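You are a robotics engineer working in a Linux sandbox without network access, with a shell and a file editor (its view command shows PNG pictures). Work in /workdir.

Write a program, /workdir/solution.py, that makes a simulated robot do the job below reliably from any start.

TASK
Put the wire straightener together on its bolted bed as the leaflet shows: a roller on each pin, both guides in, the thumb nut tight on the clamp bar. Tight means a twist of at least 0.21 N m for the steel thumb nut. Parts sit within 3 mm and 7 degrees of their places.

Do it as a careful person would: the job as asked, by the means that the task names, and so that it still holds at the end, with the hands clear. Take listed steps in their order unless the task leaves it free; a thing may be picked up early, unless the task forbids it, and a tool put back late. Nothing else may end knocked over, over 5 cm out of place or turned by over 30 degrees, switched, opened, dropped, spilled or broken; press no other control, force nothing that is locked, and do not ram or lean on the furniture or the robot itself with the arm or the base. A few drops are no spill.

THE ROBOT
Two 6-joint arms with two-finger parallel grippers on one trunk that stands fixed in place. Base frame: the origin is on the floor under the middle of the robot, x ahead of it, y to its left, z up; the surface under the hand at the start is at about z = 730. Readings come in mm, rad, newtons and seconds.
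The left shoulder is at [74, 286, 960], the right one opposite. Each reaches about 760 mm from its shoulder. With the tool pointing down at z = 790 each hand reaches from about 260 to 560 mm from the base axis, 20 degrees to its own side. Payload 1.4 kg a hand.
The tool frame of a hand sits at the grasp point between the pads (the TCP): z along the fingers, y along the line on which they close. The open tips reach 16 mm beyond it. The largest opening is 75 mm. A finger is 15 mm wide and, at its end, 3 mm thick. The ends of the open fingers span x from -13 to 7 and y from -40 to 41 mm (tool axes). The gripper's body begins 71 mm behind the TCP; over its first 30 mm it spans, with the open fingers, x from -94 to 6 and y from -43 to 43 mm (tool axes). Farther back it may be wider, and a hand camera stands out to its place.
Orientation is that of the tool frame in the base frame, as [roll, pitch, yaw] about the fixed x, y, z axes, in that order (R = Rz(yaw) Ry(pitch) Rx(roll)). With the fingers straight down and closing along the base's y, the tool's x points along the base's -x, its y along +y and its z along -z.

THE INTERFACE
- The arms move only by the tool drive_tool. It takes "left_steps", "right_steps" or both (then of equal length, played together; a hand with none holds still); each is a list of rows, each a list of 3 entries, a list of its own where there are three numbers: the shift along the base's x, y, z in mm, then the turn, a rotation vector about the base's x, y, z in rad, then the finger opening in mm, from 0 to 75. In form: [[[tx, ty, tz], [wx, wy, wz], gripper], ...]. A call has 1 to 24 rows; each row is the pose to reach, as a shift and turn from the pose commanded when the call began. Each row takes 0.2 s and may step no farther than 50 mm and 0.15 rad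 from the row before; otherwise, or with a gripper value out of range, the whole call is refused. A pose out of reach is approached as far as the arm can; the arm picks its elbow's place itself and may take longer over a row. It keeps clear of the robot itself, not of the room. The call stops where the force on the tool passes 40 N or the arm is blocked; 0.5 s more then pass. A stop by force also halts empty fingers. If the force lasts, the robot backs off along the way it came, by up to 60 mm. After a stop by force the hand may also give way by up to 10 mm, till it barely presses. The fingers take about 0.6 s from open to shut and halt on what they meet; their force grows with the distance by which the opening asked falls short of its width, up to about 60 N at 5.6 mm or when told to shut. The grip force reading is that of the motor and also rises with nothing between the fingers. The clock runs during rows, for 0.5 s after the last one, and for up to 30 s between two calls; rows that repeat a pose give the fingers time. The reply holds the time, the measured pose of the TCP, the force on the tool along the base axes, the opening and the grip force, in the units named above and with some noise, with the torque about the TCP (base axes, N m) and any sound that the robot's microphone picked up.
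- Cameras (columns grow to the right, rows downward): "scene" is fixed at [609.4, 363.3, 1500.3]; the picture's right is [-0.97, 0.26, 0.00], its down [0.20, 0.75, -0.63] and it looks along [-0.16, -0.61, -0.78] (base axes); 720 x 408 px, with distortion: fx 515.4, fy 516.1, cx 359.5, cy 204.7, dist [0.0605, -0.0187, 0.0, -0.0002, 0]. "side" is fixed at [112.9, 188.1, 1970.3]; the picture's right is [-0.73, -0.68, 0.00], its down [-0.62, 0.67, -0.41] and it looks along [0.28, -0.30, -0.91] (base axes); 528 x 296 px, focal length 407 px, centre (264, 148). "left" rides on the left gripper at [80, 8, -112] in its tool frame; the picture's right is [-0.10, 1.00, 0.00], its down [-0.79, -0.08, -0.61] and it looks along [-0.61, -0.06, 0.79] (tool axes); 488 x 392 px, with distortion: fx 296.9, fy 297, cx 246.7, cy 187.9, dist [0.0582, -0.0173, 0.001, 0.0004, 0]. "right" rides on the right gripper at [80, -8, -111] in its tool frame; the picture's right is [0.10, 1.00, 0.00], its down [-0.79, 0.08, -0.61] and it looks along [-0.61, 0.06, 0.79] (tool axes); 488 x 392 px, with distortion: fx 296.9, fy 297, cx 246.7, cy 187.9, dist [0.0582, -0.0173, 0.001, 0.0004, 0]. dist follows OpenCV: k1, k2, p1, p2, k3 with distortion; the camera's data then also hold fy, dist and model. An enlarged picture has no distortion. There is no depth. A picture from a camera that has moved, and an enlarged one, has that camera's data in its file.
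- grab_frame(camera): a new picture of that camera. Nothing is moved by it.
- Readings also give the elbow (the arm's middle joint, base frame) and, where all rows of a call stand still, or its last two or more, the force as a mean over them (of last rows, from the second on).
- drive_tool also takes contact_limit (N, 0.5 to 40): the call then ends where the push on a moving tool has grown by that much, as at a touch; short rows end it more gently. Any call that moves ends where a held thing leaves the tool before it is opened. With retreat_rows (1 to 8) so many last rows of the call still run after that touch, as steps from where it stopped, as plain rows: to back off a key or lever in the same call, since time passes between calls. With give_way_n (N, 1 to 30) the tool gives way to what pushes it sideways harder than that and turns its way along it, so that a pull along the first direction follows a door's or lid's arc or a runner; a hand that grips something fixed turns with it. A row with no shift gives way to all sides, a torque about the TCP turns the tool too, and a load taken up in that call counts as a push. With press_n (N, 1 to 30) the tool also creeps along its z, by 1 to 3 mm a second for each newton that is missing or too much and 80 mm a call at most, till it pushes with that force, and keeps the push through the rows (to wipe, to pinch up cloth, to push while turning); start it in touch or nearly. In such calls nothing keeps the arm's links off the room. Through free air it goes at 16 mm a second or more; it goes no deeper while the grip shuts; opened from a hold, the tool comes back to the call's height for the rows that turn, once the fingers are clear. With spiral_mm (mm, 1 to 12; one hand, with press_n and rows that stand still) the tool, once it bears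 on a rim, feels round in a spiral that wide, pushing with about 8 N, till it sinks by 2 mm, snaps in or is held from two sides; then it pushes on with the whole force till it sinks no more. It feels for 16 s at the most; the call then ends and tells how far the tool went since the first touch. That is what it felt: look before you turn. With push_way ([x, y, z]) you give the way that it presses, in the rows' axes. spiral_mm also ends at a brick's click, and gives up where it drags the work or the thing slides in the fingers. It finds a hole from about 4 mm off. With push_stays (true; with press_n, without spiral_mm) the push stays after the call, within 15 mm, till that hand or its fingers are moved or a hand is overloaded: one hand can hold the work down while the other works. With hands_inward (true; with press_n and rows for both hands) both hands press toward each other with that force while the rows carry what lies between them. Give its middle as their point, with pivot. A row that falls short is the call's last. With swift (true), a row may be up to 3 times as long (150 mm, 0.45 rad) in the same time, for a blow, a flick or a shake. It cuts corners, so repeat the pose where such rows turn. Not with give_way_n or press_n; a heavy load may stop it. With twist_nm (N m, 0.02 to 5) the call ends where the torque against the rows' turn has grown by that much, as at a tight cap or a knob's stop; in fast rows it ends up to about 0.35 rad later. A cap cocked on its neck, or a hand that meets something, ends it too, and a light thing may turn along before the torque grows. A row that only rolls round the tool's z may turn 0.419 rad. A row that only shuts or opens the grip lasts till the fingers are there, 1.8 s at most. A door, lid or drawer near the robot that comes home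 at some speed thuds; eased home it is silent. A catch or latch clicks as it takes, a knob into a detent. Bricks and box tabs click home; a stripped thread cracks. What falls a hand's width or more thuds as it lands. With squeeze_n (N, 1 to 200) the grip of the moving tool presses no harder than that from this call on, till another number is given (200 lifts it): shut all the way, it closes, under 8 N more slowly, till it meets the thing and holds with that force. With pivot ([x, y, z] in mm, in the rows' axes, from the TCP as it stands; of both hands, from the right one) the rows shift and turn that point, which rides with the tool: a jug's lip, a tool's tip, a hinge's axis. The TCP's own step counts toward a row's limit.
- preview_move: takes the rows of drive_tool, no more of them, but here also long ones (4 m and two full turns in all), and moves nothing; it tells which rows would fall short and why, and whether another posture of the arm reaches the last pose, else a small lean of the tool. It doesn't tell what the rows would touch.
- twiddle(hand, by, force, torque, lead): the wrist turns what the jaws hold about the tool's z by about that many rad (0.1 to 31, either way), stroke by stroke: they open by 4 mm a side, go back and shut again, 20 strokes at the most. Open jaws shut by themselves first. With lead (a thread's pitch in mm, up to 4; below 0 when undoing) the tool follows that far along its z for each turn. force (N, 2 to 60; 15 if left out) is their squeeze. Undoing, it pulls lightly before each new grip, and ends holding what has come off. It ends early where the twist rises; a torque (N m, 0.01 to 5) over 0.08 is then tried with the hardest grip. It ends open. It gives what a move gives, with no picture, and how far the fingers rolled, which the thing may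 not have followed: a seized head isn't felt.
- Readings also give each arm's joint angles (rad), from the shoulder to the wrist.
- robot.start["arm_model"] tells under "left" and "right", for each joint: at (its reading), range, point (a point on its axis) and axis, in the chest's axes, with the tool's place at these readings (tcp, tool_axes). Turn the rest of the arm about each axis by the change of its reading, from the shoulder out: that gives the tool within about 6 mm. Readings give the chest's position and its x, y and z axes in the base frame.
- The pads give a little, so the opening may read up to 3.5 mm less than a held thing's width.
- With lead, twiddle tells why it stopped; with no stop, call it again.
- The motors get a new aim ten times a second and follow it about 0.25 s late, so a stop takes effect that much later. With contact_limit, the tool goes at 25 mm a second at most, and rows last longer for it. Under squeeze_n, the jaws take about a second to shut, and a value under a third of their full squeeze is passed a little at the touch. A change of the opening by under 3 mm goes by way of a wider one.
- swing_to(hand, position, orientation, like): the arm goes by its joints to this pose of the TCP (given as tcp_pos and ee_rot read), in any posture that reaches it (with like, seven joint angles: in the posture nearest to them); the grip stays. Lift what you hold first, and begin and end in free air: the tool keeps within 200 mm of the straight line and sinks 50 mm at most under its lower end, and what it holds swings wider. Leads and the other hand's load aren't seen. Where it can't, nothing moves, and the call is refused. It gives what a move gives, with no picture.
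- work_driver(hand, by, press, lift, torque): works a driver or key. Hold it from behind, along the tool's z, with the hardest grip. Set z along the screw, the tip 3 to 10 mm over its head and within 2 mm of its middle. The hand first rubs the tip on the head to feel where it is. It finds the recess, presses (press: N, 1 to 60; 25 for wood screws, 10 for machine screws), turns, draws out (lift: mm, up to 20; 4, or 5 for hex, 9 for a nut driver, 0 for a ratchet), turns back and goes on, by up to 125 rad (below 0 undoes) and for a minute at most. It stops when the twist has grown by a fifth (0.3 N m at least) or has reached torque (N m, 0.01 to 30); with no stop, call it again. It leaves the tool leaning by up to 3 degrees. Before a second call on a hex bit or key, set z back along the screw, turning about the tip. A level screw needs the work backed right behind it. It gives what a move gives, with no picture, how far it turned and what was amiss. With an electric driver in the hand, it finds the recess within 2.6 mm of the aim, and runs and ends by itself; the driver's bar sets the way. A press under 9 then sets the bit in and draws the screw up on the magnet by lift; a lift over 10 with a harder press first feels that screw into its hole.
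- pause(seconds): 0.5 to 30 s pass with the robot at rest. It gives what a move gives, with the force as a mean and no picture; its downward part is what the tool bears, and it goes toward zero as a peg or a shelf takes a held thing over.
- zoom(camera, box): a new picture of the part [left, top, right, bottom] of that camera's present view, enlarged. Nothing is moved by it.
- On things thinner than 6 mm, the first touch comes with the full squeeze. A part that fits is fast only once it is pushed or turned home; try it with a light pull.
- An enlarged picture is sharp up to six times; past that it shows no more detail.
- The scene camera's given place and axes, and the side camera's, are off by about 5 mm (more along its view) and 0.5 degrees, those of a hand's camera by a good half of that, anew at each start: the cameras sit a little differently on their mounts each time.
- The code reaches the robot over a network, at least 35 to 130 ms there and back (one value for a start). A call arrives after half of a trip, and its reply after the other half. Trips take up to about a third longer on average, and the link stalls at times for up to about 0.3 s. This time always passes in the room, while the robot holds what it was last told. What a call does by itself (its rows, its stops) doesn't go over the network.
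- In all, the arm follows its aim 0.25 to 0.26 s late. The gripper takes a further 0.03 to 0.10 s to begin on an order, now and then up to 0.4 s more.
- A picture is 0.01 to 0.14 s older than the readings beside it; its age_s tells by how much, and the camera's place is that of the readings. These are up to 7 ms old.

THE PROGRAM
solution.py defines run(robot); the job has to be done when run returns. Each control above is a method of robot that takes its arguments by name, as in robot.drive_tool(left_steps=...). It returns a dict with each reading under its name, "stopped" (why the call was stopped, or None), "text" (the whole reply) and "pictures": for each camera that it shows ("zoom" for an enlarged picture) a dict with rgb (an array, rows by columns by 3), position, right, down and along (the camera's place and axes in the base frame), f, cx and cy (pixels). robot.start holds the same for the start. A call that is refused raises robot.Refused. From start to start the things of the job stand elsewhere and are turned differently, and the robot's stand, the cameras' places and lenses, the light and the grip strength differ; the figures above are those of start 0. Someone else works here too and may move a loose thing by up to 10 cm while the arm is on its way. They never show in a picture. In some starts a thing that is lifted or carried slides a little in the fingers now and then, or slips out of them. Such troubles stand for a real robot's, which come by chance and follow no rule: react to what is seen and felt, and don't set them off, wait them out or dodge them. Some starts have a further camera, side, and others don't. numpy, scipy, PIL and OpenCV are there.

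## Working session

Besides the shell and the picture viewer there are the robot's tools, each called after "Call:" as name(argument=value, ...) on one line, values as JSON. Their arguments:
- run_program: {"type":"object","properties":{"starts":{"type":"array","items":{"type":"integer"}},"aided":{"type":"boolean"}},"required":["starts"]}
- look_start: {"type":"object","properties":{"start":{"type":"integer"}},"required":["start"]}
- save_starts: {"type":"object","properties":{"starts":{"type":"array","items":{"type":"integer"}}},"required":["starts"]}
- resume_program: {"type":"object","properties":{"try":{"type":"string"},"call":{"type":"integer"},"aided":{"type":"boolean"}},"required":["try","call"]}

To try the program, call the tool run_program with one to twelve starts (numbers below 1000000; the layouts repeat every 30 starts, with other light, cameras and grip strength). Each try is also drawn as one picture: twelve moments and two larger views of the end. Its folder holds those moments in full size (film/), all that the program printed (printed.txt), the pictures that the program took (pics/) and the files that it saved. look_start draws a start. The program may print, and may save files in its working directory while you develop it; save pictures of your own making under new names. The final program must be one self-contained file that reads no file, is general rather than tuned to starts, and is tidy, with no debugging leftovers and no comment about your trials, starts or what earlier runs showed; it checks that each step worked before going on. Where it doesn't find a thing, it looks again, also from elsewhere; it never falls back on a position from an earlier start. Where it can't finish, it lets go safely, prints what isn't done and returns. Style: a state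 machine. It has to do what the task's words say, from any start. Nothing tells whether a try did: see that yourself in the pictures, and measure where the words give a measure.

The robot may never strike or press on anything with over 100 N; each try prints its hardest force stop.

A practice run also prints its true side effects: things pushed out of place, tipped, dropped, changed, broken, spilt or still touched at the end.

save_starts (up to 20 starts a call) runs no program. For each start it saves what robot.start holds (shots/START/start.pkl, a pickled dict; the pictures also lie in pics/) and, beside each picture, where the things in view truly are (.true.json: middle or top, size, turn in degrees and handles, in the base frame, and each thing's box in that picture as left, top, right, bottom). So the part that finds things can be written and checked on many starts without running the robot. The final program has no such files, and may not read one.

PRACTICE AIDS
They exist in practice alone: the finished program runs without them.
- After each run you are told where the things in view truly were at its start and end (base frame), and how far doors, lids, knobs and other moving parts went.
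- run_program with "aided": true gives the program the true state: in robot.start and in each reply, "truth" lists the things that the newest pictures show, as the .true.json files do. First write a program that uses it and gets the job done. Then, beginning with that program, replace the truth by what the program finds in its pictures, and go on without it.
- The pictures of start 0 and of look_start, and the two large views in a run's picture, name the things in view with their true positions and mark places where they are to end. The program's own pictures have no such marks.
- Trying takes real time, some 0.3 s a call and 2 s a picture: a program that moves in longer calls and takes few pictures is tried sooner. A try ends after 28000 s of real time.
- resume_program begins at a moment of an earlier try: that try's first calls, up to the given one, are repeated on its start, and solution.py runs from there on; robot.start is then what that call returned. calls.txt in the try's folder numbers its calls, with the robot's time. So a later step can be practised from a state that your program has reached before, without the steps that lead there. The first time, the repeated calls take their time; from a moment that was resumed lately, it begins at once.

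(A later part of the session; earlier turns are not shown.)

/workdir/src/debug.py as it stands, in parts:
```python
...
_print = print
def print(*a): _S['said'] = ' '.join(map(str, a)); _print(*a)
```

```bash
cd /workdir; sed -n 401,700p src/p7*.py; cat src/debug.py src/rec.py src/ed.py
```

```text
        arm, thing = self.plan.arm, self.plan.thing
        self.sight_hold(arm)
        if self.hold_changed():
            return self.replan(self.next_seat)
        arm.glide(self.goal_tool(-8), 20)
        arm.trace([self.goal_tool(-8), self.goal_tool(3)])
        thing.pose = self.plan.seat.pose
        self.loose.append(thing)
        self.let_go(arm, self.plan.width + RELEASE_ROOM, thing.kind.bite + 6)
        return State.CHOOSE if self.setbacks[self.next_seat] <= MOST_SETBACKS else State.FINISH

    # ---- the states: fitting a part

    def insert(self):
        """Lines the part up above its seat and tries whether it goes in."""
        arm, seat = self.plan.arm, self.plan.seat
        self.sight_hold(arm)
        if self.hold_changed():
            arm.glide(arm.clear(arm.tool, self.room), 20)
            return self.replan(seat)
        arm.glide(self.goal_tool(-13), 12)
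        view = self.sight_bed(arm)
        if seat.host:
            self.sight_host(view, seat)
        aim = self.probe.aim
        arm.glide(self.goal_tool(-8, aim), 4)
        arm.glide(self.goal_tool(-3, aim), 4)
        arm.trace([self.goal_tool(-3, aim), self.goal_tool(7.5, aim)])
        depth, landing = self.sight_depth(arm)
        if depth > 2.5:
            return {BLOCK: State.LOWER_BLOCK, BAR: State.LOWER_BAR, NUT: State.THREAD}.get(seat.kind, State.LOWER)
        self.probe.missed(landing)
        arm.glide(self.goal_tool(-14, aim), 8)
        if self.probe.misses >= MOST_MISSES:
            raise Setback(f"the {seat.kind.name} does not go in")
        return State.INSERT

    def lower(self):
        """Takes a pin, a roller or a guide on down."""
        arm = self.plan.arm
        aside = self.eased_aside(arm)
        arm.trace([self.goal_tool(7, aside), self.goal_tool(self.plan.seat.depth + 2.5, aside)], 3)
        return State.RELEASE

    def lower_block(self):
        """Dips one end of the block between the end guides and draws it against its guide, so that
        the other end clears the other guide when the fingers open."""
        arm, mouth = self.plan.arm, self.plan.seat.mouth
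        level = self.goal_tool(0, (self.eased_aside(arm)[0], 0))
        ways = np.array([[motion(np.r_[end * out - Z * depth, np.cross(Z, end) * dip * DEG],
                                 mouth + end * BLOCK.size[0] / 2) @ level
                          for out, depth, dip in ((0, 7, 0), (-3.5, 8, 3), (-3.5, 15, 7), (3.5, 15, 7))]
                         for end in (Y, -Y)])
        costs = effort(arm, shift(0, 0, 5) @ ways[:, -1], arm.gap, self.obstacles())
        arm.trace(ways[costs.argmin()])
        return State.RELEASE

    def lower_bar(self):
        """Takes the bar down the stud, and turns it a little where it comes to rest on a lug."""
        arm = self.plan.arm
        aside, stud = self.eased_aside(arm), self.plan.seat.mouth

        def turned(angle, depth):
            return motion(np.r_[0, 0, 0, Z * angle * DEG], stud) @ self.goal_tool(depth, aside)

        last = turned(0, 7)
        for angle in (0, 2.5, -2.5, 5, -5):
            arm.trace([last, turned(angle, 17), turned(angle, 26.5)], 3)
            last = turned(angle, 26.5)
            if self.sight_depth(arm)[0] > 21.3:
                arm.trace([last, turned(0, 27.5)])
                return State.RELEASE
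        raise Setback("the clamp bar does not go between the lugs")

    def thread(self):
        """Starts the nut on the stud's thread."""
        arm = self.plan.arm
        grip = inv(self.hold)
        pose = self.goal_tool(8.5, self.eased_aside(arm)) @ self.hold
        arm.trace([arm.tool, pose @ grip])
        self.swing(arm, pose, grip, 0, self.sweep(arm, pose, grip)[0], shut=True)
        return State.RELEASE

    def release(self):
        """Lets go of the part in its seat and draws the hand back."""
        seat, thing = self.plan.seat, self.plan.thing
        if not self.holding(self.plan.arm):
            raise Setback(f"the {seat.kind.name} slipped out")
        seat.thing, thing.pose = thing, seat.place
        self.let_go(self.plan.arm, self.plan.width + RELEASE_ROOM, seat.kind.bite + 4)
        return State.CHECK

    def check(self):
        """Looks whether the part sits in its place."""
        arm, seat, thing = self.plan.arm, self.plan.seat, self.plan.seat.thing
        self.sight_bed(arm)
        found = self.sight_seat(self.hand_view(arm, np.vstack([thing.corners, thing.corners + 20 * Z])), seat)
        off = between(seat.place, found.pose)
        if found.support > 0.4 and seated(seat, found.pose):
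            if seat.kind is NUT:
                thing.pose = shift(STUD, found.pose[2, 3])
            return State.CHOOSE
        if found.support > 0.4 and seat.kind is BLOCK and abs(off[0]) < 1.5 and off[2] < 6 \
                and self.setbacks[seat] < MOST_SETBACKS:
            self.setbacks[seat] += 0.5
            thing.pose = found.pose
            return State.SHOVE
        seat.thing = None
        self.fallen.add(seat.kind)
        if found.support < 0.5:
            raise Setback(f"the {seat.kind.name} is not in its place")
        self.setbacks[seat] += 1
        thing.pose = found.pose
        self.loose.append(thing)
        return State.CHOOSE

    def shove(self):
        """Slides the block off the end guide on which one of its ends has come to rest."""
        arm, seat, thing = self.plan.arm, self.plan.seat, self.plan.seat.thing
        downhill = Y * np.sign(thing.pose[1, 2])
        level = Thing(BLOCK, seat.at_depth(seat.depth))
        choices = pick_choices([arm], level, self.obstacles(thing))
        for choice in choices:
            choice.costs += (level.pose @ choice.grips)[:, :3, 3] @ downhill / 8
        plan = best_plan(choices, thing, seat, self.obstacles(thing))
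        if not plan.arm:
            raise Setback("the slide block rests on an end guide")
        tool = shift(0, 0, -3) @ level.pose @ plan.grip
        arm.opening = plan.width + RELEASE_ROOM
        arm.travel(tool, self.room)
        arm.glide(shift(0, 0, 13) @ tool)
        self.sight_bed(arm)
        arm.glide(shift(0, 0, 7) @ tool, 4)
        arm.trace([shift(0, 0, 7) @ tool, tool])
        arm.set_fingers(0, squeeze_n=20)
        arm.trace([tool, shift(downhill * 7) @ tool])
        thing.pose = seat.place
        self.let_go(arm, plan.width + RELEASE_ROOM, 10)
        return State.CHECK

    # ---- the states: the thumb nut

    def sweep(self, arm, pose, grip):
        """The least and the most that the nut can be turned from a pose with one grip on it."""
        turns = np.arange(-140, 141, 5) * DEG
        solids = self.obstacles(next(seat.thing for seat in self.seats if seat.kind is NUT))
        cost = effort(arm, pose @ about(Z, turns) @ grip, NUT_OPENING + 3, solids, 8)
        blocked, best = np.r_[-1, np.flatnonzero(cost > 7), len(turns)], cost.argmin()
        if cost[best] > 7:
            return 0.0, 0.0
        return turns[blocked[blocked < best].max() + 1], turns[blocked[blocked > best].min() - 1]

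    def swing(self, arm, pose, grip, start, end, shut):
        """Takes the hand round the stud from one turn to another; if shut, down the thread too.
        Gives the twist with which the nut bears against that."""
        turns = start + (end - start) * eased(rows_needed(np.r_[0, 0, 0, 0, 0, end - start], 1, 0.14))
        arm.follow([shift(0, 0, shut * THREAD_PITCH * (turn - start) / (2 * np.pi))
                    @ pose @ about(Z, turn) @ grip for turn in turns], 2 if shut else 1, not shut)
        force = self.room.base[:3, :3] @ arm.reply[arm.side + "_wrist_force"]
        return arm.reply[arm.side + "_moment"][2] + np.cross(arm.tool[:3, 3] - pose[:3, 3], force)[2] / 1000

    def widest_sweep(self, seat):
        """The arm and the grip that turn the nut the farthest in a stroke, and that stroke."""
        found = []
        tools = next(grips(Thing(NUT, seat.pose)))[1][:len(TILTS)]
        for arm, tool, tilt in ((arm, *pair) for arm in self.arms for pair in zip(tools, TILTS)):
            grip = about(Z, np.arctan2(*(seat.mouth - arm.shoulder[:3, 3])[1::-1])) @ inv(seat.pose) @ tool
            low, high = self.sweep(arm, seat.pose, grip)
            found.append((high - low - 2 * abs(tilt) + 30 * DEG * (arm is self.plan.arm), arm, grip, low, high))
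        return max(found, key=lambda sweep: sweep[0] if sweep[4] > sweep[3] else -np.inf)[1:]

    def tighten(self):
        """Runs the nut down stroke by stroke, and at the end by short steps until it is tight."""
        seat = self.next_seat
        nut = seat.thing
        arm, grip, low, high = self.widest_sweep(seat)
        self.plan = Plan(0, arm, NUT.size[0], grip, seat.pose, nut, seat)
        self.take_turn(arm)
        arm.opening = NUT_OPENING
        arm.travel(nut.pose @ about(Z, high) @ grip, self.room)
        arm.glide(shift(0, 0, 16) @ nut.pose @ about(Z, high) @ grip)
        self.sight_bed(arm)
        arm.glide(nut.pose @ about(Z, high) @ grip)
        drop, twists = THREAD_PITCH * (high - low) / (2 * np.pi), [0.08]
        for stroke in range(int(14 / max(drop, 0.1))):
            if stroke % 3 == 0 or nut.at[2] < seat.pose[2, 3] + 1.5:
                self.sight_nut(arm, nut)
            left = nut.at[2] - seat.pose[2, 3]
            arm.set_fingers(0, squeeze_n=50)
            if not self.holding(arm):
                raise Setback("the fingers missed the thumb nut")
            turns = np.linspace(high, low, 2 + int((high - low) / (28 * DEG)) * (left < drop + 0.7))
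            for start, end in zip(turns, turns[1:]):
                twists.append(self.swing(arm, nut.pose, grip, start, end, shut=True))
                nut.pose = shift(0, 0, THREAD_PITCH * (end - start) / (2 * np.pi)) @ nut.pose
                if twists[-1] - np.median(twists) > NUT_TWIST and left < drop + 1:
                    self.tight = True
                    self.let_go(arm, NUT_OPENING, NUT.bite + 4)
                    return State.CHOOSE
            arm.set_fingers(NUT_OPENING)
            self.swing(arm, nut.pose, grip, low, high, shut=False)
        raise Setback("the thumb nut does not get tight")

    def sight_nut(self, arm, nut):
        """Measures how far down the stud the nut is."""
        self.sight_bed(arm)
        view = self.hand_view(arm, nut.corners + 3 * Z).behind(self.solids(nut))
        found = fit(view, NUT.shape, nut.pose, spread(1.5, 2, 1, 1), (8, 5, 3, 2, 1.4, 1))
        if found.support > 0.5:
            nut.pose = shift(STUD, found.pose[2, 3])

    # ---- the states: ending

    def inspect(self):
        """Looks over the finished straightener with the hands clear of it."""
        return State.FINISH

    def recover(self):
        """Gets the hand clear after a setback: with its part to a stopover, or else empty."""
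        arm, setbacks = self.plan.arm, self.setbacks[self.next_seat]
        if setbacks > MOST_SETBACKS + 4 or setbacks > MOST_SETBACKS and not (arm and len(arm.load)):
            return State.FINISH
        if self.room is None:
            return State.LOCATE
        if arm and len(arm.load) and self.holding(arm):
            arm.glide(arm.clear(arm.tool, self.room), 12)
            return self.replan(None)
        if arm and not arm.parked:
            if len(arm.load):
                self.fallen.add(self.plan.thing.kind)
                self.plan.thing.pose = arm.tool @ self.hold
            self.let_go(arm, arm.opening or arm.gap + RELEASE_ROOM, 10)
        return State.SURVEY

    def finish(self):
        """Tells what is not done, and takes the hands clear."""
        for seat in self.seats:
            if not seat.thing:
                print(f"Not done: a {seat.kind.name} is not in its place.")
        if not self.tight:
            print("Not done: the thumb nut is not tight.")
        for arm in self.arms if self.room else ():
            if not arm.parked:
                self.let_go(arm, arm.opening or arm.gap + RELEASE_ROOM, 10)
                self.park(arm)
        return State.DONE


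def seated(seat, pose):
    """Whether a part in this pose is in its seat. The nut may still be up on its thread."""
    off = between(seat.place, pose)
    height = 9.5 if seat.kind is NUT else 2.2
    return norm(off[:2]) < 2.6 and -2.5 < off[2] < height and norm(off[3:5]) < (2.5 if seat.kind is BLOCK else 6) * DEG


def run(robot):
    Job(robot).work()


# ---- dev only
import os, pickle, time, traceback
np.set_printoptions(precision=1, suppress=True, linewidth=200)
_L = open('log.txt', 'w', buffering=1); _REC = []; _S = dict(n=0, t=0, truth=[], job=None, pic=None)
def log(*a): print(f"{_S['n']:4d} {_S['t']:6.1f}", *a, file=_L)
def _tw(t): return f"[{t[0]:.1f} {t[1]:.1f} {t[2]:.1f} | {t[3]/DEG:.1f} {t[4]/DEG:.1f} {t[5]/DEG:.1f}]"
def _pp(T): return f"({T[0,3]:.1f} {T[1,3]:.1f} {T[2,3]:.1f} yaw {yaw_of(T)/DEG:.0f} lean {np.arccos(min(1,abs(T[2,2])))/DEG:.1f})"
class _Robot:
    def __init__(s, r): s._r = r; s.start = r.start; s.Refused = r.Refused
    def __getattr__(s, name):
        def call(**k):
            r = getattr(s._r, name)(**k); _S['n'] += 1; _S['t'] = r.get('time_s', _S['t'])
            if r.get('truth'): _S['truth'] = r['truth']
            if r.get('pictures'): _S['pic'] = _S['n'] + 1
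            if r.get('stopped'): log('  STOPPED', r['stopped'])
            for l in r['text'].split('\n'):
                if any(w in l.lower() for w in ('reach', 'would meet', 'sound', 'heard', 'thud', 'click', 'crack', 'felt', 'fell')): log('  TEXT', l[:300])
            _S['text'] = r['text']
            return r
        return call
def _slim(v):
    v = copy.copy(v); v.soft = None; v.rgb = None; return v.__dict__ | dict(screens=[(s.corners, s.planes) for s in v.screens])
def _name(shape): return next((k for k, v in globals().items() if getattr(v, 'shape', None) is shape), 'BED' if shape is BED else 'other')
_depth = [0]
def _wrapfit():
    global fit, locate, find_camera
    f0, l0, c0 = fit, locate, find_camera
    def fit(view, shape, guess, doubt, *a, **k):
        r = f0(view, shape, guess, doubt, *a, **k)
        if not _depth[0] and _S['job'] and _S['state'] != 'survey':
            log('  fit', _name(shape), f'pic {_S["pic"]} sup {r.support:.2f} shown {r.shown:.2f}', _tw(between(guess, r.pose)), 'sd', _tw(np.minimum(r.doubt, 99)))
            _REC.append(dict(pic=_S['pic'], view=_slim(view), shape=_name(shape), guess=guess, pose=r.pose, doubt=doubt, args=(a, k), support=r.support))
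        return r
    def locate(view, kind, poses, *a, **k):
        _depth[0] += 1; r = l0(view, kind, poses, *a, **k); _depth[0] -= 1
        if _S['state'] != 'survey':
            log('  locate', kind.name, f'pic {_S["pic"]} score {r.score:.2f}', _tw(between(poses[len(poses) // 2], r.pose)), _pp(r.pose))
            _REC.append(dict(pic=_S['pic'], view=_slim(view), shape=_name(kind.shape), guess=poses[len(poses) // 2], pose=r.pose, support=r.score))
        return r
    def find_camera(view, doubt, wide=False):
        before = view.pose; _depth[0] += 1; r = c0(view, doubt, wide); _depth[0] -= 1
        log('  camera', f'pic {_S["pic"]} wide {wide} sup {r.support:.2f} shown {r.shown:.2f}', _tw(twist_of(inv(r.pose), apply(before, (0, 0, 135)))), 'sd', _tw(np.minimum(r.doubt, 99)))
        _REC.append(dict(pic=_S['pic'], view=_slim(view), shape='BED', guess=np.eye(4), pose=np.eye(4), before=before, support=r.support))
        return r
_wrapfit()
def _wrapmove(name):
    f0 = getattr(Arm, name)
    def f(self, goal, *a, **k):
        r = f0(self, goal, *a, **k)
        if name == 'travel': goal = self.clear(goal, *a, **k)
        log('  ' + name, self.side[0], _pp(goal), 'miss', _tw(twist_of(self.tool @ inv(goal), apply(goal, PINCH))), 'F', np.array(self.reply[self.side + '_wrist_force']), 'gap', self.gap)
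        return r
    setattr(Arm, name, f)
for _n in ('travel', 'glide'): _wrapmove(_n)
def _wrapfingers():
    f0 = Arm.set_fingers
    def f(self, opening, **k):
        t = self.tool; r = f0(self, opening, **k)
        log('  fingers', opening, '->', self.gap, self.reply[self.side + '_grasp_force'], 'N, hand moved', _tw(between(t, self.tool))); return r
    Arm.set_fingers = f
_wrapfingers()
def _true(job, kinds=None):
    out = []
    for t in _S['truth']:
        if kinds is None or kinds.split()[-1] in t['name']:
            out.append(f"{t['name'].split()[-1]} {apply(job.room.base, t['centre'])} yaw {t['yaw'] + yaw_of(job.room.base) / DEG:.0f} tilt {t['tilt']}")
    return out
def _truth(job, name, at=None):
    near = [t for t in _S['truth'] if name.split()[-1] in t['name']]
    near = sorted(near, key=lambda t: norm(apply(job.room.base, t['centre'])[:2] - (job.plan.arm.tool[:2, 3] if at is None else at)))[:1]
    return [f"truth {apply(job.room.base, t['centre'])} yaw {t['yaw'] + yaw_of(job.room.base) / DEG:.0f} tilt {t['tilt']}" for t in near]
def _wrapjob():
    d0, s0, w0, h0 = Job.sight_depth, Job.sight_seat, Job.swing, Job.sight_hold
    def sight_depth(self, arm):
        r = d0(self, arm); k = self.plan.seat.kind; P = arm.tool @ self.hold
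        log('  DEPTH', k.name.split()[-1], f'try {self.probe.misses} aim', self.probe.aim, f'seen {r[0]:.1f}', r[1], f'kin {self.plan.seat.rim + k.size[2] / 2 - P[2, 3]:.1f}', *_truth(self, k.name)); return r
    def sight_seat(self, view, seat):
        _depth[0] += 1; r = s0(self, view, seat); _depth[0] -= 1
        log('  SEAT', seat.kind.name.split()[-1], f'pic {_S["pic"]} sup {r.support:.2f} shown {r.shown:.2f}', _tw(between(seat.place, r.pose)), seated(seat, r.pose), *_truth(self, seat.kind.name, seat.place[:2, 3]))
        _REC.append(dict(pic=_S['pic'], view=_slim(view.behind(BED.solids + self.solids(seat.thing))), shape=_name(seat.kind.shape), guess=seat.place, pose=r.pose, support=r.support)); return r
    def swing(self, arm, pose, grip, a, b, shut):
        r = w0(self, arm, pose, grip, a, b, shut)
        if shut: log('  NUT', f'{a / DEG:.0f}..{b / DEG:.0f} z {pose[2, 3]:.1f} Mz {r:.2f}', _tw(twist_of(arm.tool @ inv(pose @ about(Z, b) @ grip), pose[:3, 3])), 'gap', arm.gap, *_truth(self, 'nut'))
        return r
    def sight_hold(self, arm):
        global fit
        f1, got, before = fit, [], self.hold
        def fit(view, *a, **k): r = f1(view, *a, **k); got.append((r, view)); return r
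        _depth[0] += 1
        try: h0(self, arm)
        finally: fit = f1; _depth[0] -= 1
        log('  HOLD', self.plan.thing.kind.name.split()[-1], f'pic {_S["pic"]} sups', ' '.join(f'{r.support:.2f}' for r, _ in got), 'change', _tw(between(before, self.hold)), 'off plan', _tw(between(inv(self.plan.grip), self.hold)))
        _REC.append(dict(pic=_S['pic'], view=_slim(got[0][1]), shape=_name(self.plan.thing.kind.shape), guess=before, pose=self.hold, support=got[0][0].support, hold=True))
    Job.sight_depth, Job.sight_seat, Job.swing, Job.sight_hold = sight_depth, sight_seat, swing, sight_hold
_wrapjob()
def run(robot):
    robot = _Robot(robot); _S['state'] = 'survey'; t0 = time.process_time()
    job = _S['job'] = Job(robot)
    if 'prepare' in globals(): prepare(job)
    state = State.LOCATE
    try:
        while state is not State.DONE:
            _S['state'] = 'survey' if state in (State.LOCATE, State.SEARCH) else state.name.lower(); log(state.name, f'cpu {time.process_time() - t0:.0f}')
            plan = job.plan; new = job.step(state)
            if new is State.RECOVER: log('  SETBACK', _S.get('said'), *(_truth(job, plan.thing.kind.name) if plan.thing else []))
            if state in (State.SURVEY, State.SEARCH): log('  loose', *[f'{t.kind.name.split()[-1][:3]}{"" if t.pose[2, 2] > .99 else "~"} {t.at[0]:.0f},{t.at[1]:.0f} {t.score:.2f};' for t in job.loose])
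            if job.plan is not plan and job.plan.arm:
                p = job.plan; log('  PLAN', p.thing.kind.name, p.arm.side, f'cost {p.cost:.1f} width {p.width:.0f} pick', _pp(p.thing.pose @ p.grip), 'place', _pp(p.goal @ p.grip), 'seat' if p.seat in job.seats else 'STOPOVER')
            if state in (State.APPROACH,) and _S['truth']: log('  ', *_truth(job, job.plan.thing.kind.name))
            if state is State.INSPECT: pickle.dump([(s.kind.name, s.place, s.thing and s.thing.pose) for s in job.seats], open('seats.pkl', 'wb'))
            state = new
    except Exception:
        log(traceback.format_exc()); print(traceback.format_exc()[-600:])
    pickle.dump(_REC, open('rec.pkl', 'wb')); log('END', f'cpu {time.process_time() - t0:.0f}')
_print = print
def print(*a): _S['said'] = ' '.join(map(str, a)); _print(*a)
import sys;sys.path.insert(0,'/workdir/src')
from lib import *
SH={k:v.shape for k,v in list(globals().items()) if isinstance(v,Kind)};SH['BED']=BED
def load(run):
    R=pickle.load(open(f'/workdir/runs/{run}/rec.pkl','rb'))
    return R
def picfile(run,pic):
    calls=[int(l.split()[0])+1 for l in open(f'/workdir/runs/{run}/calls.txt') if 'zoom' in l or 'grab' in l]
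    files=sorted([f for f in glob.glob(f'/workdir/runs/{run}/pics/*.png') if '/000_' not in f],key=lambda f:int(os.path.basename(f).split('_')[0]))
    return files[calls.index(pic)]
def view_of(run,r):
    v=View.__new__(View);v.__dict__=dict(r['view']);v.screens=[Solid(*s) for s in v.screens]
    f=picfile(run,r['pic'])
    v.rgb=cv2.imread(f)[:,:,::-1].copy();v.soft=softened(v.rgb);return v
if __name__=='__main__':
    run=sys.argv[1];pics=list(map(int,sys.argv[2].split(',')));R=load(run);ims=[]
    k=float(sys.argv[3]) if len(sys.argv)>3 else 1
    for p in pics:
        rs=[r for r in R if r['pic']==p]
        v=view_of(run,rs[-1]);im=None
        im=draw(v,[],k,gamma=.8)
        for j,r in enumerate(rs):
            w=view_of(run,r)
            for q in w.outline(SH[r['shape']],r['pose'],250)[1]:cv2.circle(im,tuple((((q+.5)*k-.5)*16).astype(int)),12,[(0,0,255),(255,255,0),(0,255,255)][j%3],-1,cv2.LINE_AA,4)
        im=im[::-1,::-1].copy();cv2.putText(im,str(p),(4,16),0,.5,(0,255,255),1);ims.append(im)
    mosaic(ims,int(sys.argv[4]) if len(sys.argv)>4 else 3)
def sub(part, old, new):
    import glob
    path = glob.glob(f'/workdir/src/{part}*.py')[0]
    s = open(path).read(); assert s.count(old) == 1, (path, old[:60], s.count(old)); open(path, 'w').write(s.replace(old, new))
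```

```bash
cd /workdir/src; cat p[0-9]*.py debug.py > ../solution.py; cd ..; python3 -c "import solution" ; rm -f log.txt
```

```text
(no output)
```

Call:
run_program(starts=[0,1,7], aided=true)

```text
start 0: the program crashed; ended at 0 s after 0 calls; force stops 0; side effects: none; picture: runs/018_start0/film.png
truly, at the start (base frame, mm): slide block middle [392.0, -102.0, 738.0], turned -67.0 degrees; axle pin middle [362.0, -192.0, 763.0], turned -91.0 degrees; grooved roller middle [326.0, 96.0, 737.0], turned -173.0 degrees; axle pin middle [400.0, -193.0, 763.0], turned -91.0 degrees; grooved roller middle [299.0, -147.0, 737.0], turned 178.0 degrees; axle pin middle [438.0, -193.0, 763.0], turned -91.0 degrees; grooved roller middle [429.0, -295.0, 737.0], turned 151.0 degrees; axle pin middle [476.0, -194.0, 763.0], turned -91.0 degrees; grooved roller middle [316.0, -381.0, 737.0], turned -77.0 degrees; axle pin middle [514.0, -195.0, 763.0], turned -91.0 degrees; grooved roller middle [450.0, -358.0, 737.0], turned -98.0 degrees; wire guide middle [249.0, -284.0, 748.0], turned 70.0 degrees; wire guide middle [595.0, 54.0, 748.0], turned -50.0 degrees; clamp bar middle [593.0, -180.0, 736.0], turned -46.0 degrees; steel thumb nut middle [603.0, -267.0, 737.0], turned 159.0 degrees; pin rack middle [438.0, -193.0, 743.0], turned -91.0 degrees
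truly, at the end (base frame, mm): slide block middle [392.0, -102.0, 738.0], turned -67.0 degrees; axle pin middle [362.0, -192.0, 763.0], turned -91.0 degrees; grooved roller middle [326.0, 96.0, 737.0], turned -173.0 degrees; axle pin middle [400.0, -193.0, 763.0], turned -91.0 degrees; grooved roller middle [299.0, -147.0, 737.0], turned 178.0 degrees; axle pin middle [438.0, -193.0, 763.0], turned -91.0 degrees; grooved roller middle [429.0, -295.0, 737.0], turned 151.0 degrees; axle pin middle [476.0, -194.0, 763.0], turned -91.0 degrees; grooved roller middle [316.0, -381.0, 737.0], turned -77.0 degrees; axle pin middle [514.0, -195.0, 763.0], turned -91.0 degrees; grooved roller middle [450.0, -358.0, 737.0], turned -98.0 degrees; wire guide middle [249.0, -284.0, 748.0], turned 70.0 degrees; wire guide middle [595.0, 54.0, 748.0], turned -50.0 degrees; clamp bar middle [593.0, -180.0, 736.0], turned -46.0 degrees; steel thumb nut middle [603.0, -267.0, 737.0], turned 159.0 degrees; pin rack middle [438.0, -193.0, 743.0], turned -91.0 degrees
Traceback (most recent call last):
  File "solution.py", line 2114, in run
    _S['state'] = 'survey' if state in (State.LOCATE, State.SEARCH) else state.name.lower(); log(state.name, f'cpu {time.process_time() - t0:.0f}')
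                                                                                             ~~~^^^^^^^^^^^^^^^^^^^^^^^^^^^^^^^^^^^^^^^^^^^^^^^^^^^
  File "solution.py", line 2016, in log
    def log(*a): print(f"{_S['n']:4d} {_S['t']:6.1f}", *a, file=_L)
                 ~~~~~^^^^^^^^^^^^^^^^^^^^^^^^^^^^^^^^^^^^^^^^^^^^^
TypeError: print() got an unexpected keyword argument 'file'

During handling of the above exception, another exception occurred:

Traceback (most recent call last):
  File "solution.py", line 2124, in run
    log(traceback.format_exc()); print(traceback.format_exc()[-600:])
    ~~~^^^^^^^^^^^^^^^^^^^^^^^^
  File "solution.py", line 2016, in log
    def log(*a): print(f"{_S['n']:4d} {_S['t']:6.1f}", *a, file=_L)
                 ~~~~~^^^^^^^^^^^^^^^^^^^^^^^^^^^^^^^^^^^^^^^^^^^^^
TypeError: print() got an unexpected keyword argument 'file'

start 1: the program crashed; ended at 0 s after 0 calls; force stops 0; side effects: none; picture: runs/018_start1/film.png
truly, at the start (base frame, mm): slide block middle [475.0, 188.0, 738.0], turned -25.0 degrees; axle pin middle [321.0, -178.0, 763.0], turned -94.0 degrees; grooved roller middle [332.0, -396.0, 737.0], turned -77.0 degrees; axle pin middle [359.0, -181.0, 763.0], turned -94.0 degrees; grooved roller middle [225.0, -59.0, 737.0], turned 154.0 degrees; axle pin middle [397.0, -184.0, 763.0], turned -94.0 degrees; grooved roller middle [580.0, -390.0, 737.0], turned 23.0 degrees; axle pin middle [434.0, -186.0, 763.0], turned -94.0 degrees; grooved roller middle [452.0, -342.0, 737.0], turned 112.0 degrees; axle pin middle [472.0, -189.0, 763.0], turned -94.0 degrees; grooved roller middle [354.0, -258.0, 737.0], turned 135.0 degrees; wire guide middle [545.0, -327.0, 748.0], turned 50.0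 degrees; wire guide middle [351.0, 116.0, 748.0], turned -140.0 degrees; clamp bar middle [572.0, -20.0, 736.0], turned 113.0 degrees; steel thumb nut middle [556.0, -193.0, 737.0], turned 117.0 degrees; pin rack middle [397.0, -184.0, 743.0], turned -94.0 degrees
truly, at the end (base frame, mm): slide block middle [475.0, 188.0, 738.0], turned -25.0 degrees; axle pin middle [321.0, -178.0, 763.0], turned -94.0 degrees; grooved roller middle [332.0, -396.0, 737.0], turned -77.0 degrees; axle pin middle [359.0, -181.0, 763.0], turned -94.0 degrees; grooved roller middle [225.0, -59.0, 737.0], turned 154.0 degrees; axle pin middle [397.0, -184.0, 763.0], turned -94.0 degrees; grooved roller middle [580.0, -390.0, 737.0], turned 23.0 degrees; axle pin middle [434.0, -186.0, 763.0], turned -94.0 degrees; grooved roller middle [452.0, -342.0, 737.0], turned 112.0 degrees; axle pin middle [472.0, -189.0, 763.0], turned -94.0 degrees; grooved roller middle [354.0, -258.0, 737.0], turned 135.0 degrees; wire guide middle [545.0, -327.0, 748.0], turned 50.0 degrees; wire guide middle [351.0, 116.0, 748.0], turned -140.0 degrees; clamp bar middle [572.0, -20.0, 736.0], turned 113.0 degrees; steel thumb nut middle [556.0, -193.0, 737.0], turned 117.0 degrees; pin rack middle [397.0, -184.0, 743.0], turned -94.0 degrees
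Traceback (most recent call last):
  File "solution.py", line 2114, in run
    _S['state'] = 'survey' if state in (State.LOCATE, State.SEARCH) else state.name.lower(); log(state.name, f'cpu {time.process_time() - t0:.0f}')
                                                                                             ~~~^^^^^^^^^^^^^^^^^^^^^^^^^^^^^^^^^^^^^^^^^^^^^^^^^^^
  File "solution.py", line 2016, in log
    def log(*a): print(f"{_S['n']:4d} {_S['t']:6.1f}", *a, file=_L)
                 ~~~~~^^^^^^^^^^^^^^^^^^^^^^^^^^^^^^^^^^^^^^^^^^^^^
TypeError: print() got an unexpected keyword argument 'file'

During handling of the above exception, another exception occurred:

Traceback (most recent call last):
  File "solution.py", line 2124, in run
    log(traceback.format_exc()); print(traceback.format_exc()[-600:])
    ~~~^^^^^^^^^^^^^^^^^^^^^^^^
  File "solution.py", line 2016, in log
    def log(*a): print(f"{_S['n']:4d} {_S['t']:6.1f}", *a, file=_L)
                 ~~~~~^^^^^^^^^^^^^^^^^^^^^^^^^^^^^^^^^^^^^^^^^^^^^
TypeError: print() got an unexpected keyword argument 'file'

start 7: the program crashed; ended at 0 s after 0 calls; force stops 0; side effects: none; picture: runs/018_start7/film.png
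truly, at the start (base frame, mm): slide block middle [656.0, 154.0, 738.0], turned 175.0 degrees; axle pin middle [432.0, -192.0, 763.0], turned -100.0 degrees; grooved roller middle [437.0, -360.0, 737.0], turned 129.0 degrees; axle pin middle [469.0, -198.0, 763.0], turned -100.0 degrees; grooved roller middle [485.0, -286.0, 737.0], turned 108.0 degrees; axle pin middle [507.0, -205.0, 763.0], turned -100.0 degrees; grooved roller middle [325.0, -252.0, 737.0], turned -129.0 degrees; axle pin middle [544.0, -211.0, 763.0], turned -100.0 degrees; grooved roller middle [504.0, -380.0, 737.0], turned 144.0 degrees; axle pin middle [582.0, -217.0, 763.0], turned -100.0 degrees; grooved roller middle [578.0, -386.0, 737.0], turned -106.0 degrees; wire guide middle [492.0, 23.0, 748.0], turned 111.0 degrees; wire guide middle [643.0, -268.0, 748.0], turned -96.0 degrees; clamp bar middle [555.0, -328.0, 736.0], turned -86.0 degrees; steel thumb nut middle [376.0, 16.0, 737.0], turned 26.0 degrees; pin rack middle [507.0, -205.0, 743.0], turned -100.0 degrees
truly, at the end (base frame, mm): slide block middle [656.0, 154.0, 738.0], turned 175.0 degrees; axle pin middle [432.0, -192.0, 763.0], turned -100.0 degrees; grooved roller middle [437.0, -360.0, 737.0], turned 129.0 degrees; axle pin middle [469.0, -198.0, 763.0], turned -100.0 degrees; grooved roller middle [485.0, -286.0, 737.0], turned 108.0 degrees; axle pin middle [507.0, -205.0, 763.0], turned -100.0 degrees; grooved roller middle [325.0, -252.0, 737.0], turned -129.0 degrees; axle pin middle [544.0, -211.0, 763.0], turned -100.0 degrees; grooved roller middle [504.0, -380.0, 737.0], turned 144.0 degrees; axle pin middle [582.0, -217.0, 763.0], turned -100.0 degrees; grooved roller middle [578.0, -386.0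, 737.0], turned -106.0 degrees; wire guide middle [492.0, 23.0, 748.0], turned 111.0 degrees; wire guide middle [643.0, -268.0, 748.0], turned -96.0 degrees; clamp bar middle [555.0, -328.0, 736.0], turned -86.0 degrees; steel thumb nut middle [376.0, 16.0, 737.0], turned 26.0 degrees; pin rack middle [507.0, -205.0, 743.0], turned -100.0 degrees
Traceback (most recent call last):
  File "solution.py", line 2114, in run
    _S['state'] = 'survey' if state in (State.LOCATE, State.SEARCH) else state.name.lower(); log(state.name, f'cpu {time.process_time() - t0:.0f}')
                                                                                             ~~~^^^^^^^^^^^^^^^^^^^^^^^^^^^^^^^^^^^^^^^^^^^^^^^^^^^
  File "solution.py", line 2016, in log
    def log(*a): print(f"{_S['n']:4d} {_S['t']:6.1f}", *a, file=_L)
                 ~~~~~^^^^^^^^^^^^^^^^^^^^^^^^^^^^^^^^^^^^^^^^^^^^^
TypeError: print() got an unexpected keyword argument 'file'

During handling of the above exception, another exception occurred:

Traceback (most recent call last):
  File "solution.py", line 2124, in run
    log(traceback.format_exc()); print(traceback.format_exc()[-600:])
    ~~~^^^^^^^^^^^^^^^^^^^^^^^^
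  File "solution.py", line 2016, in log
    def log(*a): print(f"{_S['n']:4d} {_S['t']:6.1f}", *a, file=_L)
                 ~~~~~^^^^^^^^^^^^^^^^^^^^^^^^^^^^^^^^^^^^^^^^^^^^^
TypeError: print() got an unexpected keyword argument 'file'
```

```bash
cd /workdir/src; python3 - <<'E'
s=open('debug.py').read()
s=s.replace("""def log(*a): print(f"{_S['n']:4d} {_S['t']:6.1f}", *a, file=_L)""","""_print = print
def log(*a): _print(f"{_S['n']:4d} {_S['t']:6.1f}", *a, file=_L)""")
s=s.replace("_print = print\ndef print","def print")
open('debug.py','w').write(s)
E
cat > /workdir/build.sh <<'E'
#!/bin/bash
cd /workdir/src; cat p[0-9]*.py "$@" > ../solution.py; cd /tmp; python3 -c "
import runpy; g=runpy.run_path('/workdir/solution.py'); 'log' in g and g['log']('ok')"; wc -l /workdir/solution.py
E
chmod +x /workdir/build.sh; /workdir/build.sh debug.py; tail -3 debug.py
```

```text
2127 /workdir/solution.py
        log(traceback.format_exc()); print(traceback.format_exc()[-600:])
    pickle.dump(_REC, open('rec.pkl', 'wb')); log('END', f'cpu {time.process_time() - t0:.0f}')
def print(*a): _S['said'] = ' '.join(map(str, a)); _print(*a)
```

Call:
run_program(starts=[0,7], aided=true)

```text
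start 0: the program ran to its end; ended at 905 s after 535 calls; force stops 0; side effects: none; picture: runs/019_start0/film.png
truly, at the start (base frame, mm): slide block middle [392.0, -102.0, 738.0], turned -67.0 degrees; axle pin middle [362.0, -192.0, 763.0], turned -91.0 degrees; grooved roller middle [326.0, 96.0, 737.0], turned -173.0 degrees; axle pin middle [400.0, -193.0, 763.0], turned -91.0 degrees; grooved roller middle [299.0, -147.0, 737.0], turned 178.0 degrees; axle pin middle [438.0, -193.0, 763.0], turned -91.0 degrees; grooved roller middle [429.0, -295.0, 737.0], turned 151.0 degrees; axle pin middle [476.0, -194.0, 763.0], turned -91.0 degrees; grooved roller middle [316.0, -381.0, 737.0], turned -77.0 degrees; axle pin middle [514.0, -195.0, 763.0], turned -91.0 degrees; grooved roller middle [450.0, -358.0, 737.0], turned -98.0 degrees; wire guide middle [249.0, -284.0, 748.0], turned 70.0 degrees; wire guide middle [595.0, 54.0, 748.0], turned -50.0 degrees; clamp bar middle [593.0, -180.0, 736.0], turned -46.0 degrees; steel thumb nut middle [603.0, -267.0, 737.0], turned 159.0 degrees; pin rack middle [438.0, -193.0, 743.0], turned -91.0 degrees
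truly, at the end (base frame, mm): slide block middle [523.0, -20.0, 748.0], turned -90.0 degrees; axle pin middle [513.0, 6.0, 761.0], turned -80.0 degrees; grooved roller middle [326.0, 96.0, 737.0], turned -173.0 degrees; axle pin middle [514.0, -46.0, 761.0], turned -79.0 degrees; grooved roller middle [299.0, -147.0, 737.0], turned 178.0 degrees; axle pin middle [483.0, -72.0, 761.0], turned -34.0 degrees; grooved roller middle [429.0, -295.0, 737.0], turned 151.0 degrees; axle pin middle [489.0, -49.0, 761.0], turned -169.0 degrees; grooved roller middle [316.0, -381.0, 737.0], turned -77.0 degrees; axle pin middle [484.0, -20.0, 761.0], turned -69.0 degrees; grooved roller middle [450.0, -358.0, 737.0], turned -98.0 degrees; wire guide middle [249.0, -284.0, 748.0], turned 70.0 degrees; wire guide middle [595.0, 54.0, 748.0], turned -50.0 degrees; clamp bar middle [559.0, -20.0, 762.0], turned -89.0 degrees; steel thumb nut middle [558.0, -20.0, 775.0], turned 169.0 degrees; copper reel middle [390.0, 295.0, 740.0], turned -90.0 degrees
Setback in APPROACH: the thumb nut is not where it was
Setback in APPROACH: the pin is not where it was
Setback in CHOOSE: no pin can be brought to its place
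Setback in CHOOSE: no pin can be brought to its place
Setback in CHOOSE: no pin can be brought to its place
Setback in CHOOSE: no pin can be brought to its place
Setback in CHOOSE: no pin can be brought to its place
Not done: a pin is not in its place.
Not done: a roller is not in its place.
Not done: a roller is not in its place.
Not done: a roller is not in its place.
Not done: a roller is not in its place.
Not done: a roller is not in its place.
Not done: a guide is not in its place.
Not done: a guide is not in its place.

start 7: the program ran to its end; ended at 492 s after 318 calls; force stops 0; side effects: none; picture: runs/019_start7/film.png
truly, at the start (base frame, mm): slide block middle [656.0, 154.0, 738.0], turned 175.0 degrees; axle pin middle [432.0, -192.0, 763.0], turned -100.0 degrees; grooved roller middle [437.0, -360.0, 737.0], turned 129.0 degrees; axle pin middle [469.0, -198.0, 763.0], turned -100.0 degrees; grooved roller middle [485.0, -286.0, 737.0], turned 108.0 degrees; axle pin middle [507.0, -205.0, 763.0], turned -100.0 degrees; grooved roller middle [325.0, -252.0, 737.0], turned -129.0 degrees; axle pin middle [544.0, -211.0, 763.0], turned -100.0 degrees; grooved roller middle [504.0, -380.0, 737.0], turned 144.0 degrees; axle pin middle [582.0, -217.0, 763.0], turned -100.0 degrees; grooved roller middle [578.0, -386.0, 737.0], turned -106.0 degrees; wire guide middle [492.0, 23.0, 748.0], turned 111.0 degrees; wire guide middle [643.0, -268.0, 748.0], turned -96.0 degrees; clamp bar middle [555.0, -328.0, 736.0], turned -86.0 degrees; steel thumb nut middle [376.0, 16.0, 737.0], turned 26.0 degrees; pin rack middle [507.0, -205.0, 743.0], turned -100.0 degrees
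truly, at the end (base frame, mm): slide block middle [573.0, -20.0, 748.0], turned -90.0 degrees; axle pin middle [432.0, -192.0, 763.0], turned -100.0 degrees; grooved roller middle [437.0, -360.0, 737.0], turned 129.0 degrees; axle pin middle [469.0, -198.0, 763.0], turned -100.0 degrees; grooved roller middle [485.0, -286.0, 737.0], turned 108.0 degrees; axle pin middle [507.0, -205.0, 763.0], turned -100.0 degrees; grooved roller middle [325.0, -252.0, 737.0], turned -129.0 degrees; axle pin middle [544.0, -211.0, 763.0], turned -100.0 degrees; grooved roller middle [504.0, -380.0, 737.0], turned 144.0 degrees; axle pin middle [582.0, -217.0, 763.0], turned -100.0 degrees; grooved roller middle [578.0, -386.0, 737.0], turned -106.0 degrees; wire guide middle [492.0, 23.0, 748.0], turned 111.0 degrees; wire guide middle [643.0, -268.0, 748.0], turned -96.0 degrees; clamp bar middle [555.0, -328.0, 736.0], turned -86.0 degrees; steel thumb nut middle [376.0, 16.0, 737.0], turned 26.0 degrees; brown reel box right front ear middle [375.0, 413.0, 731.0], turned to -0.0 degrees (shut 90.0, open 0.0)
truly, parts that move: brown reel box right front ear turns from 90 (shut) to 0 (open) degrees: -0 at the start, -0 to -0 on the way, -0 at the end
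Setback in APPROACH: the clamp bar is not where it was
Setback in APPROACH: the clamp bar is not where it was
Setback in APPROACH: the clamp bar is not where it was
Setback in APPROACH: the clamp bar is not where it was
Setback in APPROACH: the clamp bar is not where it was
Setback in APPROACH: the clamp bar is not where it was
Setback in APPROACH: the clamp bar is not where it was
Setback in APPROACH: the clamp bar is not where it was
Setback in APPROACH: the clamp bar is not where it was
Not done: a clamp bar is not in its place.
Not done: a thumb nut is not in its place.
Not done: a pin is not in its place.
Not done: a pin is not in its place.
Not done: a pin is not in its place.
Not done: a pin is not in its place.
Not done: a pin is not in its place.
Not done: a roller is not in its place.
Not done: a roller is not in its place.
Not done: a roller is not in its place.
Not done: a roller is not in its place.
Not done: a roller is not in its place.
Not done: a guide is not in its place.
Not done: a guide is not in its place.
Not done: the thumb nut is not tight.
```

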